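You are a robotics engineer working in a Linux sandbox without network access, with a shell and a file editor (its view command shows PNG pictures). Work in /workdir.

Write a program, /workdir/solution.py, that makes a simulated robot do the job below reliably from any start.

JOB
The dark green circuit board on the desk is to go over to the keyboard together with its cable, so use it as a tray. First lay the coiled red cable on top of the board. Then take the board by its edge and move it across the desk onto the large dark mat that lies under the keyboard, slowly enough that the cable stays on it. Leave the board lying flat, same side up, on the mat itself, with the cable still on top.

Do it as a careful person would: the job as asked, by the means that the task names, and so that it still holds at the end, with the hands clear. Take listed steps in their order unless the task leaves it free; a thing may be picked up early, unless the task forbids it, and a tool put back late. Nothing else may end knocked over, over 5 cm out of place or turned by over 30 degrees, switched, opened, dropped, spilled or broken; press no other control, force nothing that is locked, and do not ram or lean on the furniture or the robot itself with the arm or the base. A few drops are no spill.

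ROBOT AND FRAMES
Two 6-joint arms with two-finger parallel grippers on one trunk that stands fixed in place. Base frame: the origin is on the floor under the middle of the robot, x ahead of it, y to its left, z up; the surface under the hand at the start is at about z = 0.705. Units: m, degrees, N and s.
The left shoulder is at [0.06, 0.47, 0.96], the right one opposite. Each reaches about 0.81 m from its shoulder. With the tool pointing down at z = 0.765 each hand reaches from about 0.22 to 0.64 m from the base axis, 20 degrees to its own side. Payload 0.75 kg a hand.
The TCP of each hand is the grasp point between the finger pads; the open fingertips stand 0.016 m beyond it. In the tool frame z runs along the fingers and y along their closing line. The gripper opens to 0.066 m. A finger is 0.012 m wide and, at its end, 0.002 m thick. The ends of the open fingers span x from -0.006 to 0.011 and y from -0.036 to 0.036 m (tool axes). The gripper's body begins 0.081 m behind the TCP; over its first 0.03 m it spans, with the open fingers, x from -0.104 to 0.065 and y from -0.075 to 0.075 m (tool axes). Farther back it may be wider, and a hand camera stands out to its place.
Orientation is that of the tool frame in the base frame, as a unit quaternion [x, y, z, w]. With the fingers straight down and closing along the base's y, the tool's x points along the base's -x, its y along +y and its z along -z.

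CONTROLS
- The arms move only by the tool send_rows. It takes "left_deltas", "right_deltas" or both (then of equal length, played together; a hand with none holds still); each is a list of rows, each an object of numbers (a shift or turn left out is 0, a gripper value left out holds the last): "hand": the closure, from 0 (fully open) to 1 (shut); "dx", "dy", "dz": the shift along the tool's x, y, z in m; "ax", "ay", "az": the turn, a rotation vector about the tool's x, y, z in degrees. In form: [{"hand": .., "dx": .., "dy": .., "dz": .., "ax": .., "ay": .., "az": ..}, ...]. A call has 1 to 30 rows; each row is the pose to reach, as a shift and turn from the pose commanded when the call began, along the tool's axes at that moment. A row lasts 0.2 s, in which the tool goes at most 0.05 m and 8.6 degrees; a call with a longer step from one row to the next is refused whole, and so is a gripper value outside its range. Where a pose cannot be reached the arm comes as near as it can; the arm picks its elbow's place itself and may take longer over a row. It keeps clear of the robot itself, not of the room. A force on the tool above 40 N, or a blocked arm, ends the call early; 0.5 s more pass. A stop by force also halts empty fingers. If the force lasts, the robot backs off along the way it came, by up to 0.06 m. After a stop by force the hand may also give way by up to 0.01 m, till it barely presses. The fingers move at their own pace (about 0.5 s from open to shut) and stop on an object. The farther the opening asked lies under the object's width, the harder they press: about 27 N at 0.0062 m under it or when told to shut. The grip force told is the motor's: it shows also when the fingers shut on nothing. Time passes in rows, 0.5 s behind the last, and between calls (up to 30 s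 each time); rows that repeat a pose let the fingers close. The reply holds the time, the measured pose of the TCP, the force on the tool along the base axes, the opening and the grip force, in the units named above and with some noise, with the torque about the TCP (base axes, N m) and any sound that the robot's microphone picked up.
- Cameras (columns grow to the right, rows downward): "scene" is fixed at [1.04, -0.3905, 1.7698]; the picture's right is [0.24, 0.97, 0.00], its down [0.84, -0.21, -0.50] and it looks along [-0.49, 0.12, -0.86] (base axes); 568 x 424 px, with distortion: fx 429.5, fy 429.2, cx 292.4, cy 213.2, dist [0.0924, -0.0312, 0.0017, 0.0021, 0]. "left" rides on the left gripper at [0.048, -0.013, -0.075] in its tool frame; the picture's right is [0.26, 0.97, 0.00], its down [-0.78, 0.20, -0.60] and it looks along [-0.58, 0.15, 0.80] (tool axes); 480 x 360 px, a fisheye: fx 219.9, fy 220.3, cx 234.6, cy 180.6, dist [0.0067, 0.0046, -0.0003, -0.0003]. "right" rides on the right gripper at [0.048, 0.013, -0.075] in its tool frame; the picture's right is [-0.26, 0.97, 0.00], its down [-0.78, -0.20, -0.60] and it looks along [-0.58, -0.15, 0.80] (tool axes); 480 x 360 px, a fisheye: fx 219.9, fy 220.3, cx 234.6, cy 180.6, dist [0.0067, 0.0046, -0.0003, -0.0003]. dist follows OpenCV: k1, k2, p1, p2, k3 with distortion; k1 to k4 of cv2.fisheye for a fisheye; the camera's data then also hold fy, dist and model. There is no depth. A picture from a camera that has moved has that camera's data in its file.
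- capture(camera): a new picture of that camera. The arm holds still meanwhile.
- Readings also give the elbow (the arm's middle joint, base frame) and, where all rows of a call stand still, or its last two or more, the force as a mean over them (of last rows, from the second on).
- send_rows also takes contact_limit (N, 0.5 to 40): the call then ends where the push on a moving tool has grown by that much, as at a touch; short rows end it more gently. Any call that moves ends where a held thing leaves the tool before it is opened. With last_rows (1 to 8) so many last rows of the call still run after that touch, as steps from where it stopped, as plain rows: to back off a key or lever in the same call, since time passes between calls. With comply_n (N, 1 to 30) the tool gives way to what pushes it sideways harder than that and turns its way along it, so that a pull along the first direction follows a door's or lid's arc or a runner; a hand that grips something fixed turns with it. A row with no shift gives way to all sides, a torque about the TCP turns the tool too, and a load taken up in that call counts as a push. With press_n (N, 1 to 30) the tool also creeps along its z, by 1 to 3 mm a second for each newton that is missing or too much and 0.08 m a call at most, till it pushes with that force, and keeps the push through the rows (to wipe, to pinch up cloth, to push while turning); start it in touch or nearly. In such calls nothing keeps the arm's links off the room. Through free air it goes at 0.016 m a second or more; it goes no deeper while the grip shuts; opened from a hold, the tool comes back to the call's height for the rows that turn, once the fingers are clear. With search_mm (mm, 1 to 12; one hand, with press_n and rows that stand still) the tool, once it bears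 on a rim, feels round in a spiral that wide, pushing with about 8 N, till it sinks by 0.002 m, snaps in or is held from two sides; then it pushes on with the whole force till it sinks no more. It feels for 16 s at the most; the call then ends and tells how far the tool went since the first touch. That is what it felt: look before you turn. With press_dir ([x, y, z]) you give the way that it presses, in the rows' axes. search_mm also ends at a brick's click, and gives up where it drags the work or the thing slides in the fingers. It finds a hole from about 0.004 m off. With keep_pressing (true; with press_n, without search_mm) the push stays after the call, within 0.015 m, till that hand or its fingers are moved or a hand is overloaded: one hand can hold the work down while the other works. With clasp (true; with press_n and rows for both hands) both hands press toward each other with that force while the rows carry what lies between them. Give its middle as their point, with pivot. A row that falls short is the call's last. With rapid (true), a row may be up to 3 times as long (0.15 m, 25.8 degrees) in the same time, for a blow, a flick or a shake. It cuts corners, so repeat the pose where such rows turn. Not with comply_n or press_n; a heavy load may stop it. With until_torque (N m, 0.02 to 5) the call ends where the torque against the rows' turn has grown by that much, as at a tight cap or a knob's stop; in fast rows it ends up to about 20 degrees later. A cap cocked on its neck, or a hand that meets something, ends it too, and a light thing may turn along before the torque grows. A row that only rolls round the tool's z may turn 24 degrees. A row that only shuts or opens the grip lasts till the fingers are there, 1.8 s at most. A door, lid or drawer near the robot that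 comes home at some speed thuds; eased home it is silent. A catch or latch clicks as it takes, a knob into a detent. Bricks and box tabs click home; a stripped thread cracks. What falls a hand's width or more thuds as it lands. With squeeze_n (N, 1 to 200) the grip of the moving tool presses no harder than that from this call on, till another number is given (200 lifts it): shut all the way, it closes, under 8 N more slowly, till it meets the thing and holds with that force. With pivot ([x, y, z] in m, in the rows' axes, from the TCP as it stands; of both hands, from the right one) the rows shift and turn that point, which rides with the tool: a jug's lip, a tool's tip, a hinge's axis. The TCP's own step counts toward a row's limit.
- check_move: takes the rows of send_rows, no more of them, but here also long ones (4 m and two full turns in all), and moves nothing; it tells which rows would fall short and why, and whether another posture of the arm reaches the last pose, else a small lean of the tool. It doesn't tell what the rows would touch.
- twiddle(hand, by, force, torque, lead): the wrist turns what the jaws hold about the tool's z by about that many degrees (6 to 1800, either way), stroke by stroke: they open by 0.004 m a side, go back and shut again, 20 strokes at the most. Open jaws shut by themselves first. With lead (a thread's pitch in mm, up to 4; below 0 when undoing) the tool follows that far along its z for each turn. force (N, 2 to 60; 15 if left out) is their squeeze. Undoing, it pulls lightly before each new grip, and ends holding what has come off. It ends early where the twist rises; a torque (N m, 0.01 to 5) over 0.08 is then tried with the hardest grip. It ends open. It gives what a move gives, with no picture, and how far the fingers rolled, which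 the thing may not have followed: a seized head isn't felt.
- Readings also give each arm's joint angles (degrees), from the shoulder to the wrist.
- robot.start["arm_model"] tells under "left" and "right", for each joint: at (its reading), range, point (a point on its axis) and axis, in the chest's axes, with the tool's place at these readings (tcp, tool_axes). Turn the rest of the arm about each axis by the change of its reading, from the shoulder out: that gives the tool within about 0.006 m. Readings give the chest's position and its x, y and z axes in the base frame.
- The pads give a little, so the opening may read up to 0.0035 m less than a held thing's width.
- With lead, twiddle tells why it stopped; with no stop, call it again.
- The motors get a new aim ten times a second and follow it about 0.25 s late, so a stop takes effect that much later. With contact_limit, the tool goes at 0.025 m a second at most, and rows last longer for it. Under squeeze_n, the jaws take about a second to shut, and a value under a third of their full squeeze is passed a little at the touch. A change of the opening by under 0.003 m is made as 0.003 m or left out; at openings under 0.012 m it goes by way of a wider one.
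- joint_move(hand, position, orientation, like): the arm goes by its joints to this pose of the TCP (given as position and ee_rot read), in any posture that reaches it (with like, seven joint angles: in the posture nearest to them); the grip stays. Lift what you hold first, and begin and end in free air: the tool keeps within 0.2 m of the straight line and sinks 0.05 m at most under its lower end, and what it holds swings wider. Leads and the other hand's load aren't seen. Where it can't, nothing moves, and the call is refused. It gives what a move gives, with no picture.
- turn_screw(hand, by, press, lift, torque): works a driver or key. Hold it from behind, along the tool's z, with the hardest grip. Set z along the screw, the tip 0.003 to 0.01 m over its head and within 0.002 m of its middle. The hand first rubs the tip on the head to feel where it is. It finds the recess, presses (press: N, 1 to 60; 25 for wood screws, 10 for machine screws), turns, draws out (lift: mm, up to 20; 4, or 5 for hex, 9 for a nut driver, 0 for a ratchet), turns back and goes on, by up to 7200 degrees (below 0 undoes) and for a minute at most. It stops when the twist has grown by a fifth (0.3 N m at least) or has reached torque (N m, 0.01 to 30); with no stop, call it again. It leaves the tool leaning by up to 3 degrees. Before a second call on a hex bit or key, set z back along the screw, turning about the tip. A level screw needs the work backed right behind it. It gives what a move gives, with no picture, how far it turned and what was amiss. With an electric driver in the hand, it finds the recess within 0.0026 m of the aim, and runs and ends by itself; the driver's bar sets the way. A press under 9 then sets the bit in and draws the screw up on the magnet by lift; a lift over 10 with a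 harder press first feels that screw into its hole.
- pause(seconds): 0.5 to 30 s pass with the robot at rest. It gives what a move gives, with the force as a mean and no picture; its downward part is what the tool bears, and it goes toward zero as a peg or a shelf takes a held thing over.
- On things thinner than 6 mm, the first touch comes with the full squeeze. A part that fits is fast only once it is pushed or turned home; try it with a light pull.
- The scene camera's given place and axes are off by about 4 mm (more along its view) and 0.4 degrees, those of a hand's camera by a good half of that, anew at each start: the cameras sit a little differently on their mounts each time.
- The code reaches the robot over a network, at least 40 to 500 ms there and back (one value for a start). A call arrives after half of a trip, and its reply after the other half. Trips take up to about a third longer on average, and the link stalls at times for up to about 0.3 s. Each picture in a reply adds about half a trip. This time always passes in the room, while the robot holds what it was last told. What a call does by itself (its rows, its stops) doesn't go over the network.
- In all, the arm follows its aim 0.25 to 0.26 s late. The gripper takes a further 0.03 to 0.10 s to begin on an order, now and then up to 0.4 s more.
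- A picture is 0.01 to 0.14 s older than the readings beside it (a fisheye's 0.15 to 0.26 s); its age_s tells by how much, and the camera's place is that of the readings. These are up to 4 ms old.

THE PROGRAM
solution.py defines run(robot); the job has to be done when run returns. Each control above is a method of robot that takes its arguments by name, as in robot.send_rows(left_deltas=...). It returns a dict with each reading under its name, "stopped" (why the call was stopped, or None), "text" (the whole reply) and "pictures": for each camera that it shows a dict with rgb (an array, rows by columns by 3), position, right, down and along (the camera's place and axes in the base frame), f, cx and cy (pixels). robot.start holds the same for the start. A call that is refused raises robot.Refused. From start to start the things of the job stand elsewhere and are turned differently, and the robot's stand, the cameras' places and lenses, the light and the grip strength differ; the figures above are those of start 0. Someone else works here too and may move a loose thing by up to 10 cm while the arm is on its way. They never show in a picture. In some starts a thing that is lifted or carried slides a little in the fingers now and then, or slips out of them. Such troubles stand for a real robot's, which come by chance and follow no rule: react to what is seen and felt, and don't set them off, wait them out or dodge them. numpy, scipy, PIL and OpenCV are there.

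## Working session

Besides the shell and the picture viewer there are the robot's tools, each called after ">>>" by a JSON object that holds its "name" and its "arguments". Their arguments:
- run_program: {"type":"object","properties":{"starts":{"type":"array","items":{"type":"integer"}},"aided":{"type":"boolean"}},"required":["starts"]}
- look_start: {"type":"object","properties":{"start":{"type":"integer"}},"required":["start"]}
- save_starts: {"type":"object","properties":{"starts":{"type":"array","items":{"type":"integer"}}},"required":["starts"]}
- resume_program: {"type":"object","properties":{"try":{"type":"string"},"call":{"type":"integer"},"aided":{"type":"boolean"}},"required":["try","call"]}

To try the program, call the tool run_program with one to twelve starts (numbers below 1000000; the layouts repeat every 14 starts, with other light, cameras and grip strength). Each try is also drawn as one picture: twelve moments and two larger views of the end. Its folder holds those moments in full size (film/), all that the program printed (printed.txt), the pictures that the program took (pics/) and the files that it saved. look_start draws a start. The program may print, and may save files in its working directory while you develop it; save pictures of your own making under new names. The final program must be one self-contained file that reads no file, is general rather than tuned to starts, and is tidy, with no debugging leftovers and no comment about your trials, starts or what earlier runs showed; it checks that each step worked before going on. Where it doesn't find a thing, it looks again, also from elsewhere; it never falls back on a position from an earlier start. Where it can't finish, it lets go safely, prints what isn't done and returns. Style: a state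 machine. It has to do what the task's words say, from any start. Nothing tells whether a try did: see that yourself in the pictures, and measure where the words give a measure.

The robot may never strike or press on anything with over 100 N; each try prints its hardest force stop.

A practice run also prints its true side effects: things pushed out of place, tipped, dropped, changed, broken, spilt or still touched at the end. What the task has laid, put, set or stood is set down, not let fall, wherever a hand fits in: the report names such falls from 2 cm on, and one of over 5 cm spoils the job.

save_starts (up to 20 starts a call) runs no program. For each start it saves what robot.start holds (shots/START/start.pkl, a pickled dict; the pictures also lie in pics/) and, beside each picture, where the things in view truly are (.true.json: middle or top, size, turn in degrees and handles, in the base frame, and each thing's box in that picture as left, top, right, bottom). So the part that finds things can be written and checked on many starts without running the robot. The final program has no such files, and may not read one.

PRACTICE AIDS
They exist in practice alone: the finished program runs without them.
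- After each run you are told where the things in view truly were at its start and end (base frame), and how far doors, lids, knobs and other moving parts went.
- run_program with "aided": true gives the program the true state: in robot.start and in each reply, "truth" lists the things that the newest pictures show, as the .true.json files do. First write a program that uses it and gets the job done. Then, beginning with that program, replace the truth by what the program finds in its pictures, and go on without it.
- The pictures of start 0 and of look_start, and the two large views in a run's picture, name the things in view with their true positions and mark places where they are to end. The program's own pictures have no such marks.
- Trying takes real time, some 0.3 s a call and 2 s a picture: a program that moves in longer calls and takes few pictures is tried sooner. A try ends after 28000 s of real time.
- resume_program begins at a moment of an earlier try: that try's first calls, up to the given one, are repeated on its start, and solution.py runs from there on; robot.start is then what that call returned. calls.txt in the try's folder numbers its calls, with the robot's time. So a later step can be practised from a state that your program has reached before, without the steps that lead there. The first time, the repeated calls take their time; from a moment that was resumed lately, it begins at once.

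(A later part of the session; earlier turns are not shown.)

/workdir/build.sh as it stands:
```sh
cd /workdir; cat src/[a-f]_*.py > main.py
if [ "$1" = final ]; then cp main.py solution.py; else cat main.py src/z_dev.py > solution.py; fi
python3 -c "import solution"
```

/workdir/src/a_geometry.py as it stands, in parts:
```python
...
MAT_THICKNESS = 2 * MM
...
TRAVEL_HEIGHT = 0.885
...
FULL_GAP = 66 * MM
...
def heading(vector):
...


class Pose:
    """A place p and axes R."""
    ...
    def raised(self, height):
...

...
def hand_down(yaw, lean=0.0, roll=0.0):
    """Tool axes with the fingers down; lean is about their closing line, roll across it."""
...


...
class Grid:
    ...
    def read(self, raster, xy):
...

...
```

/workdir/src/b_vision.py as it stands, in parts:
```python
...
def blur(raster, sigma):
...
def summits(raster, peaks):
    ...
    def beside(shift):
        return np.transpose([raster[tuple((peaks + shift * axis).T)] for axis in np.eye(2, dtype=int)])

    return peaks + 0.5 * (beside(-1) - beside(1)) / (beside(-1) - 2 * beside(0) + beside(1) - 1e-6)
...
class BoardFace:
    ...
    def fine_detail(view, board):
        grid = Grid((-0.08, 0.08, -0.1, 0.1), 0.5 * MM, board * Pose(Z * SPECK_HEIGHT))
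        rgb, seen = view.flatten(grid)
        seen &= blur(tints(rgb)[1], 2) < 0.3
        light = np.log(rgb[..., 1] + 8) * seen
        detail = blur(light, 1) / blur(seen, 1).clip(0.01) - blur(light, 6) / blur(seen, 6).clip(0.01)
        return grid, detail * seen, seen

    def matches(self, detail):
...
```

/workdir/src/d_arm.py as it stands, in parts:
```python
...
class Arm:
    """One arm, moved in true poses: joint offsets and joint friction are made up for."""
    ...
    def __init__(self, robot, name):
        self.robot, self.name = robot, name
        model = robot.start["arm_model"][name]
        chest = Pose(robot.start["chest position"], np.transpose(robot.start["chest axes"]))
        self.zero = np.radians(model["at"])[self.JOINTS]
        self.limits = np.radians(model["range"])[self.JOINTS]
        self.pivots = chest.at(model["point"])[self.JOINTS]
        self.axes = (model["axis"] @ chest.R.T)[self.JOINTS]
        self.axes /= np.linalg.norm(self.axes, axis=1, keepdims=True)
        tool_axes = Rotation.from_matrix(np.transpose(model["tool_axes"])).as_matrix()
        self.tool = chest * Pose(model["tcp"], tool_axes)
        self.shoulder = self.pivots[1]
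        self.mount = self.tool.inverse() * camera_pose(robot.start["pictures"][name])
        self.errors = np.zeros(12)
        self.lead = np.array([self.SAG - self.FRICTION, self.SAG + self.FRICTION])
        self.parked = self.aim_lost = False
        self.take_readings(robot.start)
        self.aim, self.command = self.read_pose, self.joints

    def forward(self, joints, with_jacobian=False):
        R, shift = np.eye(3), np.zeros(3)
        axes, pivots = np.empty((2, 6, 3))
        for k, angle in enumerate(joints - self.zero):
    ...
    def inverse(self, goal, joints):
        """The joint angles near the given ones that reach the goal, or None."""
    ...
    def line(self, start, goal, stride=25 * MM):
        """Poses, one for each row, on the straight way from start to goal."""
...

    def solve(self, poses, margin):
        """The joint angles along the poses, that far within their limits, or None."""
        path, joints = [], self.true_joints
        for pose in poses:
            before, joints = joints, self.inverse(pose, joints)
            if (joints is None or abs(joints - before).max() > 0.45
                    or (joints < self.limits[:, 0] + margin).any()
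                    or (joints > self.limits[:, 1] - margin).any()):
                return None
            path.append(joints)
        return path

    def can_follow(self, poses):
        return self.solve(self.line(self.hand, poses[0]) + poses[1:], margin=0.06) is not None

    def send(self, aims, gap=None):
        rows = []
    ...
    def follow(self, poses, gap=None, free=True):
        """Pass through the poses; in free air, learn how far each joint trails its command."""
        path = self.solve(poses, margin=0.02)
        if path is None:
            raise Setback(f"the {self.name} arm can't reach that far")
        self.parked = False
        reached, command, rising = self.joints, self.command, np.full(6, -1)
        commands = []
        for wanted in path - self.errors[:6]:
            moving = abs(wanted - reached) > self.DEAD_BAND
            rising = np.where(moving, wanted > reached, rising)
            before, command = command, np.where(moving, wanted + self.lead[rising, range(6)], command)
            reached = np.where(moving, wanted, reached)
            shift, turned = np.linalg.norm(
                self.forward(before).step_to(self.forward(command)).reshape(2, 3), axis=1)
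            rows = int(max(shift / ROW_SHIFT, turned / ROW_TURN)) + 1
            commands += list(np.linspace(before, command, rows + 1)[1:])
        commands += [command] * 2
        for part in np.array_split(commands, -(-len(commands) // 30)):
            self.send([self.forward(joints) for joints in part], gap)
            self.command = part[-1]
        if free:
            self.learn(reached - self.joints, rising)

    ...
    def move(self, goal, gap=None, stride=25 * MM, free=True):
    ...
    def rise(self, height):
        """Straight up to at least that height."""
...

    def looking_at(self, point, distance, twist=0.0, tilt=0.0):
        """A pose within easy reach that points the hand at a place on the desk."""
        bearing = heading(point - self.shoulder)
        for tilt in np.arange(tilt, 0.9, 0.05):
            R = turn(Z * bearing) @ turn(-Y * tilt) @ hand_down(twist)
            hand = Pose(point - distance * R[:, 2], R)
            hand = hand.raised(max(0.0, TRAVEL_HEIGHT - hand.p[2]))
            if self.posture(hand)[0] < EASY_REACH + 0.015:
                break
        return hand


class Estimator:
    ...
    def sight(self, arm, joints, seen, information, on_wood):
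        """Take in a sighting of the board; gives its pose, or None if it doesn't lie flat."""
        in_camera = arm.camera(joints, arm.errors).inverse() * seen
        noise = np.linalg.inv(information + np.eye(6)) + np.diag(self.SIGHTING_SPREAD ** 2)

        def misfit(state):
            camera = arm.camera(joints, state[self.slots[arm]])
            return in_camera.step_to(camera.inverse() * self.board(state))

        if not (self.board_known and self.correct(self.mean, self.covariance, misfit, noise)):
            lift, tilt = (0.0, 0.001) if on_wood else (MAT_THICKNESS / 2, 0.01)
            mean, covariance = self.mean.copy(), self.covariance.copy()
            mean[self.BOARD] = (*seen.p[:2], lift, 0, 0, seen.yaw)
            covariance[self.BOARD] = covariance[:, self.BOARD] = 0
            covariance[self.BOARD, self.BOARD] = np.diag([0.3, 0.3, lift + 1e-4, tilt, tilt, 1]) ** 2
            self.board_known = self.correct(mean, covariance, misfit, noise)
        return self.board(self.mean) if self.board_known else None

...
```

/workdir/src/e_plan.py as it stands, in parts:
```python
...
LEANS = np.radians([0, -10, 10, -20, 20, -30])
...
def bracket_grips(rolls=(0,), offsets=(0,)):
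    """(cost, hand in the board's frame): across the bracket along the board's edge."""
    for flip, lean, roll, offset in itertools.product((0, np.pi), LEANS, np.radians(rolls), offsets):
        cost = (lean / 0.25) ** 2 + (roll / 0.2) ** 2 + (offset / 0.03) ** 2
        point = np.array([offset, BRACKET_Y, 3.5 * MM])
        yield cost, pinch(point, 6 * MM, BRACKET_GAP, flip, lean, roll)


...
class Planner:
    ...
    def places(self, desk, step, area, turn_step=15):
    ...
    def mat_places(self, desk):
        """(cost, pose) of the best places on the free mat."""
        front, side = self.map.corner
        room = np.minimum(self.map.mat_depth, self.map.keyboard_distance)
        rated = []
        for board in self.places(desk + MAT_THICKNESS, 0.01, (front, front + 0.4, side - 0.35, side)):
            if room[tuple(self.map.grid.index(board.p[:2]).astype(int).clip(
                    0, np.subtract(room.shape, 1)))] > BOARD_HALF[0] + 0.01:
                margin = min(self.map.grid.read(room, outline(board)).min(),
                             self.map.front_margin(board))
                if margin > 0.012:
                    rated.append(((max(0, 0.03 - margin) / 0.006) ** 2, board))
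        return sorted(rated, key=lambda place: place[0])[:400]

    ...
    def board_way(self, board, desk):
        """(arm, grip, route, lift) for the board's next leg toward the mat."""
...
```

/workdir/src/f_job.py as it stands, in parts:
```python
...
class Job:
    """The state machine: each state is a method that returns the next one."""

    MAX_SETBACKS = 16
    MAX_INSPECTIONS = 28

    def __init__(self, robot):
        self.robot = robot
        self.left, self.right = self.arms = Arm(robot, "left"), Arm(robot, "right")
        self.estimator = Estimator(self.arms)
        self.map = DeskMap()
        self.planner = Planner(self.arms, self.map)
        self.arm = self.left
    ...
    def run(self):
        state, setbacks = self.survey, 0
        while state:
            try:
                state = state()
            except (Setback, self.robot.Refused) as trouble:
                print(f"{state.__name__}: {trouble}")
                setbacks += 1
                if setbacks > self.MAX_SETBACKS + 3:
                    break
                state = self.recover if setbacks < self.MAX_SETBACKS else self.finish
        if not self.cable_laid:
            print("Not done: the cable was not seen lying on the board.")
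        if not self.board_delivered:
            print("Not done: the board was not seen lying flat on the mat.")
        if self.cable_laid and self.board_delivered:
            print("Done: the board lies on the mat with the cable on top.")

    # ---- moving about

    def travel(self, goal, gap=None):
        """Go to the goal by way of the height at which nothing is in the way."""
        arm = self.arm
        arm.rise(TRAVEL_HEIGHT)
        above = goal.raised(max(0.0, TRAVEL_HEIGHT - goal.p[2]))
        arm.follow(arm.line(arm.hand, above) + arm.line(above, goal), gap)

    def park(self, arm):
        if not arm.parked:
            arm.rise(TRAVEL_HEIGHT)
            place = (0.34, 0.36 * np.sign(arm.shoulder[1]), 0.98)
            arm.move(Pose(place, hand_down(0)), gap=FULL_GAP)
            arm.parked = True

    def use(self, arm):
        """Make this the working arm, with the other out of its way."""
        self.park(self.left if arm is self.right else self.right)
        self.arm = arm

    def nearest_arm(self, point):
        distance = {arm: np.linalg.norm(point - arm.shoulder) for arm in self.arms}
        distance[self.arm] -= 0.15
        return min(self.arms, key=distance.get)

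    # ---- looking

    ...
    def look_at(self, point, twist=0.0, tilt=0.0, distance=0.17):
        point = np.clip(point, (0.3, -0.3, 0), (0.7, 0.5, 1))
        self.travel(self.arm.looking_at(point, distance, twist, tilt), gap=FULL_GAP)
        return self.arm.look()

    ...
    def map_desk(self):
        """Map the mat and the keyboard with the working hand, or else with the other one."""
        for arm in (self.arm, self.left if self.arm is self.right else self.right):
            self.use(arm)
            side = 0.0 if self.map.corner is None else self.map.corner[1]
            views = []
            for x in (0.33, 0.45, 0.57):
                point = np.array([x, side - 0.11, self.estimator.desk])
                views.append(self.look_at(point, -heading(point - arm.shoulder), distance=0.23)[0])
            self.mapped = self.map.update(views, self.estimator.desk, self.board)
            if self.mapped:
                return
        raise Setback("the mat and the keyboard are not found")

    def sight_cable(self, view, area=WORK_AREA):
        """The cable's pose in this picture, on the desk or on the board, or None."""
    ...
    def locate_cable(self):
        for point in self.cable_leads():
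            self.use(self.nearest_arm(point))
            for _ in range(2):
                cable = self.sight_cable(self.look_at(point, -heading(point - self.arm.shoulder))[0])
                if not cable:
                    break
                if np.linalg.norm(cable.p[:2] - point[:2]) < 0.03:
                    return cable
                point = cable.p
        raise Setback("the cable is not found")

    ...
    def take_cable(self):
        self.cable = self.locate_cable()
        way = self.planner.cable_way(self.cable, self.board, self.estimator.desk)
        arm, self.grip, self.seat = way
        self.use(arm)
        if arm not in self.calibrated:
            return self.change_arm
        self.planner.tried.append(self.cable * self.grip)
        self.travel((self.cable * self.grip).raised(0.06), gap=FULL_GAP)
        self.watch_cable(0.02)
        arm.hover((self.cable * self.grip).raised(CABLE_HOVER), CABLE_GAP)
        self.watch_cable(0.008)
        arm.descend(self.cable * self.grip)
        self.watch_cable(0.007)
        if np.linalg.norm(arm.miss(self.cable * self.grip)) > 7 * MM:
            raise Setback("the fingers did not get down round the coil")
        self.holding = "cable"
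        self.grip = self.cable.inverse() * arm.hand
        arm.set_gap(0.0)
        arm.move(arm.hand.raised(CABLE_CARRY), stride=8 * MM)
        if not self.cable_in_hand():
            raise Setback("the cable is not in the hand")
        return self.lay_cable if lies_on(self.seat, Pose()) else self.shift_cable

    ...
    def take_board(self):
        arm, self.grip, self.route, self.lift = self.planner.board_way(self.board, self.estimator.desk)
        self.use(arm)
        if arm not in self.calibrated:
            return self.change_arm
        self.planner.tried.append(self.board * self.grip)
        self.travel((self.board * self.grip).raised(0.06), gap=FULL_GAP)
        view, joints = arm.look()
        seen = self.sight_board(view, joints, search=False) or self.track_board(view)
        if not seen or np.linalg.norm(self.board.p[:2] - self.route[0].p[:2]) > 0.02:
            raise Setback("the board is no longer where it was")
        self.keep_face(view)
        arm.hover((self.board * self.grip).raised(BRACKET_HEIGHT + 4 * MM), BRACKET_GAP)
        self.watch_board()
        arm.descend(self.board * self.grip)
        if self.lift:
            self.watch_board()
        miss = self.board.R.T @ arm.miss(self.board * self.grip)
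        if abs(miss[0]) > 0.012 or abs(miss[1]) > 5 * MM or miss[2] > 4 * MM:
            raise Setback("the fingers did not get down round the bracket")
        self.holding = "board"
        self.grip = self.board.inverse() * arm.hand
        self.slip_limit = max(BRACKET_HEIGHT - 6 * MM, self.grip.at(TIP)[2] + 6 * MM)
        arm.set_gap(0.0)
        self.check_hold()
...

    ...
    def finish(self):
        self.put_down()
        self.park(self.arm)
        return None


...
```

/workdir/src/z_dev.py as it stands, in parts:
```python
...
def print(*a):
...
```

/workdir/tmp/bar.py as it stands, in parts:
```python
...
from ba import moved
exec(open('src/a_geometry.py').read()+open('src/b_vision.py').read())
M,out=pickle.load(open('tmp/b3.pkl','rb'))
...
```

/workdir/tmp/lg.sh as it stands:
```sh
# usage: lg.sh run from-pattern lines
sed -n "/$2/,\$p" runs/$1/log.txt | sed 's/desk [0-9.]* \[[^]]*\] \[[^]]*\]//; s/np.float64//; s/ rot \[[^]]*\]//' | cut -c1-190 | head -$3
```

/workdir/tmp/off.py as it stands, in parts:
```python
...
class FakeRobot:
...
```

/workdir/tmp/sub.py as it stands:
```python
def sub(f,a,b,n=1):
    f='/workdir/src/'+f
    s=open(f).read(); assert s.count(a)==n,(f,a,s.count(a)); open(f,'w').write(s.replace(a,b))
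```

```bash
cd /workdir && python3 - <<'EOF'
exec(open('/workdir/tmp/sub.py').read())
sub('d_arm.py','''        self.aim, self.command = self.read_pose, self.joints

    def forward''','''        self.aim, self.command = self.read_pose, self.joints
        self.rest = Pose((0.34, 0.36 * np.sign(self.shoulder[1]), 0.98), hand_down(0))
        self.rest_joints = self.inverse(self.rest, self.joints)

    def forward''')
sub('d_arm.py','''    def solve(self, poses, margin):
        """The joint angles along the poses, that far within their limits, or None."""
        path, joints = [], self.true_joints
''','''    def solve(self, poses, joints, margin=0.06):
        """The joint angles along the poses, that far within their limits, or None."""
        path = []
''')
sub('d_arm.py','''    def can_follow(self, poses):
        return self.solve(self.line(self.hand, poses[0]) + poses[1:], margin=0.06) is not None
''','''    def can_follow(self, poses):
        """Whether the arm can pass through the poses when it comes from its place of rest."""
        return bool(self.solve(self.line(self.rest, poses[0]) + poses[1:], self.rest_joints))
''')
sub('d_arm.py','''self.solve(poses, margin=0.02)''','''self.solve(poses, self.true_joints, margin=0.02)''')
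sub('d_arm.py','''            before, command = command, np.where(moving, wanted + self.lead[rising, range(6)], command)
''','''            before = command
            command = np.where(moving, wanted + self.lead[rising, range(6)], command)
''')
sub('d_arm.py','''    def looking_at(''','''    def park(self):
        if not self.parked:
            self.rise(TRAVEL_HEIGHT)
            self.move(self.rest, gap=FULL_GAP)
            self.parked = True

    def travel(self, goal):
        """Take the open hand to the goal by way of the height at which nothing is in the way."""
        self.rise(TRAVEL_HEIGHT)
        above = goal.raised(max(0.0, TRAVEL_HEIGHT - goal.p[2]))
        descent = self.line(above, goal)
        if not self.solve(self.line(self.hand, above) + descent, self.true_joints, margin=0.04):
            self.park()
        self.follow(self.line(self.hand, above) + descent, FULL_GAP)

    def looking_at(''')
sub('d_arm.py','''            covariance[self.BOARD, self.BOARD] = np.diag([0.3, 0.3, lift + 1e-4, tilt, tilt, 1]) ** 2
''','''            spread = [0.3, 0.3, lift + 1e-4, tilt, tilt, 1]
            covariance[self.BOARD, self.BOARD] = np.diag(spread) ** 2
''')
sub('f_job.py','''    # ---- moving about

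    def travel(self, goal, gap=None):
        """Go to the goal by way of the height at which nothing is in the way."""
        arm = self.arm
        arm.rise(TRAVEL_HEIGHT)
        above = goal.raised(max(0.0, TRAVEL_HEIGHT - goal.p[2]))
        arm.follow(arm.line(arm.hand, above) + arm.line(above, goal), gap)

    def park(self, arm):
        if not arm.parked:
            arm.rise(TRAVEL_HEIGHT)
            place = (0.34, 0.36 * np.sign(arm.shoulder[1]), 0.98)
            arm.move(Pose(place, hand_down(0)), gap=FULL_GAP)
            arm.parked = True

    def use(self, arm):
        """Make this the working arm, with the other out of its way."""
        self.park(self.left if arm is self.right else self.right)
''','''    # ---- choosing the arm

    def other(self, arm):
        return self.left if arm is self.right else self.right

    def use(self, arm):
        """Make this the working arm, with the other out of its way."""
        self.other(arm).park()
''')
sub('f_job.py','''self.travel(self.arm.looking_at(point, distance, twist, tilt), gap=FULL_GAP)''','''self.arm.travel(self.arm.looking_at(point, distance, twist, tilt))''')
sub('f_job.py','''(self.arm, self.left if self.arm is self.right else self.right)''','''(self.arm, self.other(self.arm))''')
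sub('f_job.py','''self.travel((self.cable * self.grip).raised(0.06), gap=FULL_GAP)''','''arm.travel((self.cable * self.grip).raised(0.06))''')
sub('f_job.py','''self.travel((self.board * self.grip).raised(0.06), gap=FULL_GAP)''','''arm.travel((self.board * self.grip).raised(0.06))''')
sub('f_job.py','''self.park(self.arm)''','''self.arm.park()''')
sub('f_job.py','''                cable = self.sight_cable(self.look_at(point, -heading(point - self.arm.shoulder))[0])
''','''                view, _ = self.look_at(point, -heading(point - self.arm.shoulder))
                cable = self.sight_cable(view)
''')
sub('f_job.py','''        arm, self.grip, self.route, self.lift = self.planner.board_way(self.board, self.estimator.desk)
''','''        way = self.planner.board_way(self.board, self.estimator.desk)
        arm, self.grip, self.route, self.lift = way
''')
sub('f_job.py','''MAX_SETBACKS = 16
    MAX_INSPECTIONS = 28''','''MAX_SETBACKS = 20
    MAX_INSPECTIONS = 32''')
sub('e_plan.py','''    for flip, lean, roll, offset in itertools.product((0, np.pi), LEANS, np.radians(rolls), offsets):
''','''    choices = itertools.product((0, np.pi), LEANS, np.radians(rolls), offsets)
    for flip, lean, roll, offset in choices:
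''')
sub('e_plan.py','''        rated = []
        for board in self.places(desk + MAT_THICKNESS, 0.01, (front, front + 0.4, side - 0.35, side)):
''','''        area, rated = (front, front + 0.4, side - 0.35, side), []
        for board in self.places(desk + MAT_THICKNESS, 0.01, area):
''')
sub('b_vision.py','''        return np.transpose([raster[tuple((peaks + shift * axis).T)] for axis in np.eye(2, dtype=int)])
''','''        steps = shift * np.eye(2, dtype=int)
        return np.transpose([raster[tuple((peaks + step).T)] for step in steps])
''')
sub('b_vision.py','''        detail = blur(light, 1) / blur(seen, 1).clip(0.01) - blur(light, 6) / blur(seen, 6).clip(0.01)
        return grid, detail * seen, seen
''','''        fine, coarse = (blur(light, size) / blur(seen, size).clip(0.01) for size in (1, 6))
        return grid, (fine - coarse) * seen, seen
''')
EOF
sh build.sh; awk 'length>100{print FILENAME":"FNR": "length}' src/[a-f]_*.py
cat > tmp/k3.py <<'EOF'
# all look poses over the work area must be reachable from rest, and rest from them
exec(open('/workdir/tmp/off.py').read())
import collections
for k in range(14):
    rb=FakeRobot(k)
    for n in ('left','right'):
        a=Arm(rb,n)
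        if k<2: print(n,np.degrees(a.rest_joints))
        assert a.rest_joints is not None and abs(a.rest_joints[3])<0.2
bad=collections.Counter();tot=0
for n,ys in (('left',np.arange(-.25,.51,.075)),('right',np.arange(-.3,.26,.075))):
  a=Arm(rb,n)
  for x in np.arange(.3,.71,.1):
    for y in ys:
      pt=np.array([x,y,.705]);hd=heading(pt-a.shoulder)
      for tw,ti,d in [(t-hd/2,i,.17) for t,i in [(0.0, 0.0), (0.9, 0.35), (-0.9, 0.2), (0.0, 0.5)]]+[(t,i,.17) for t,i in ((-1, 0), (1, 0.3), (0, 0.5), (1, 0), (-1, 0.4), (0.5, 0.6))]+[(-hd,0,.17),(-hd,0,.23)]:
        g=a.looking_at(pt,d,tw,ti);tot+=1
        p=a.solve(a.line(a.rest,g),a.rest_joints,0.02)
        if not p: bad[(n,round(x,2),round(y,3),'%.2f'%np.linalg.norm((pt-a.shoulder)[:2]))]+=1
print(tot,bad)
EOF
python3 tmp/k3.py | sed 's/np.float64//g'
```

```text
left [ 21.4   -8.7  115.35   0.03  73.4   21.36]
right [ 21.47  -8.67 115.3    0.01  73.41  21.4 ]
left [ 21.47  -8.69 115.3    0.02  73.43  21.43]
right [ 21.42  -8.69 115.28   0.01  73.45  21.36]
1140 Counter({('left', (0.7), (-0.25), '0.96'): 12, ('right', (0.7), (0.225), '0.94'): 12, ('left', (0.6), (-0.25), '0.90'): 11, ('left', (0.7), (-0.175), '0.91'): 11, ('right', (0.7), (0.15), '0.89'): 11, ('right', (0.6), (0.225), '0.88'): 9})
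```

```bash
cd /workdir && python3 - <<'EOF'
exec(open('/workdir/tmp/sub.py').read())
sub('f_job.py','''except (Setback, self.robot.Refused) as trouble:''','''except (Setback, self.robot.Refused, np.linalg.LinAlgError, cv2.error) as trouble:''')
EOF
sh build.sh; ls runs/016_start27 runs/016_start27/film
```

```text
runs/016_start27:
calls.txt
film
film.png
log.txt
map1.png
map2.png
pics
printed.txt
solution.py

runs/016_start27/film:
00_0s.png
01_12s.png
02_30s.png
03_45s.png
04_59s.png
05_82s.png
06_94s.png
07_113s.png
08_130s.png
09_146s.png
10_178s.png
11_195s.png
```

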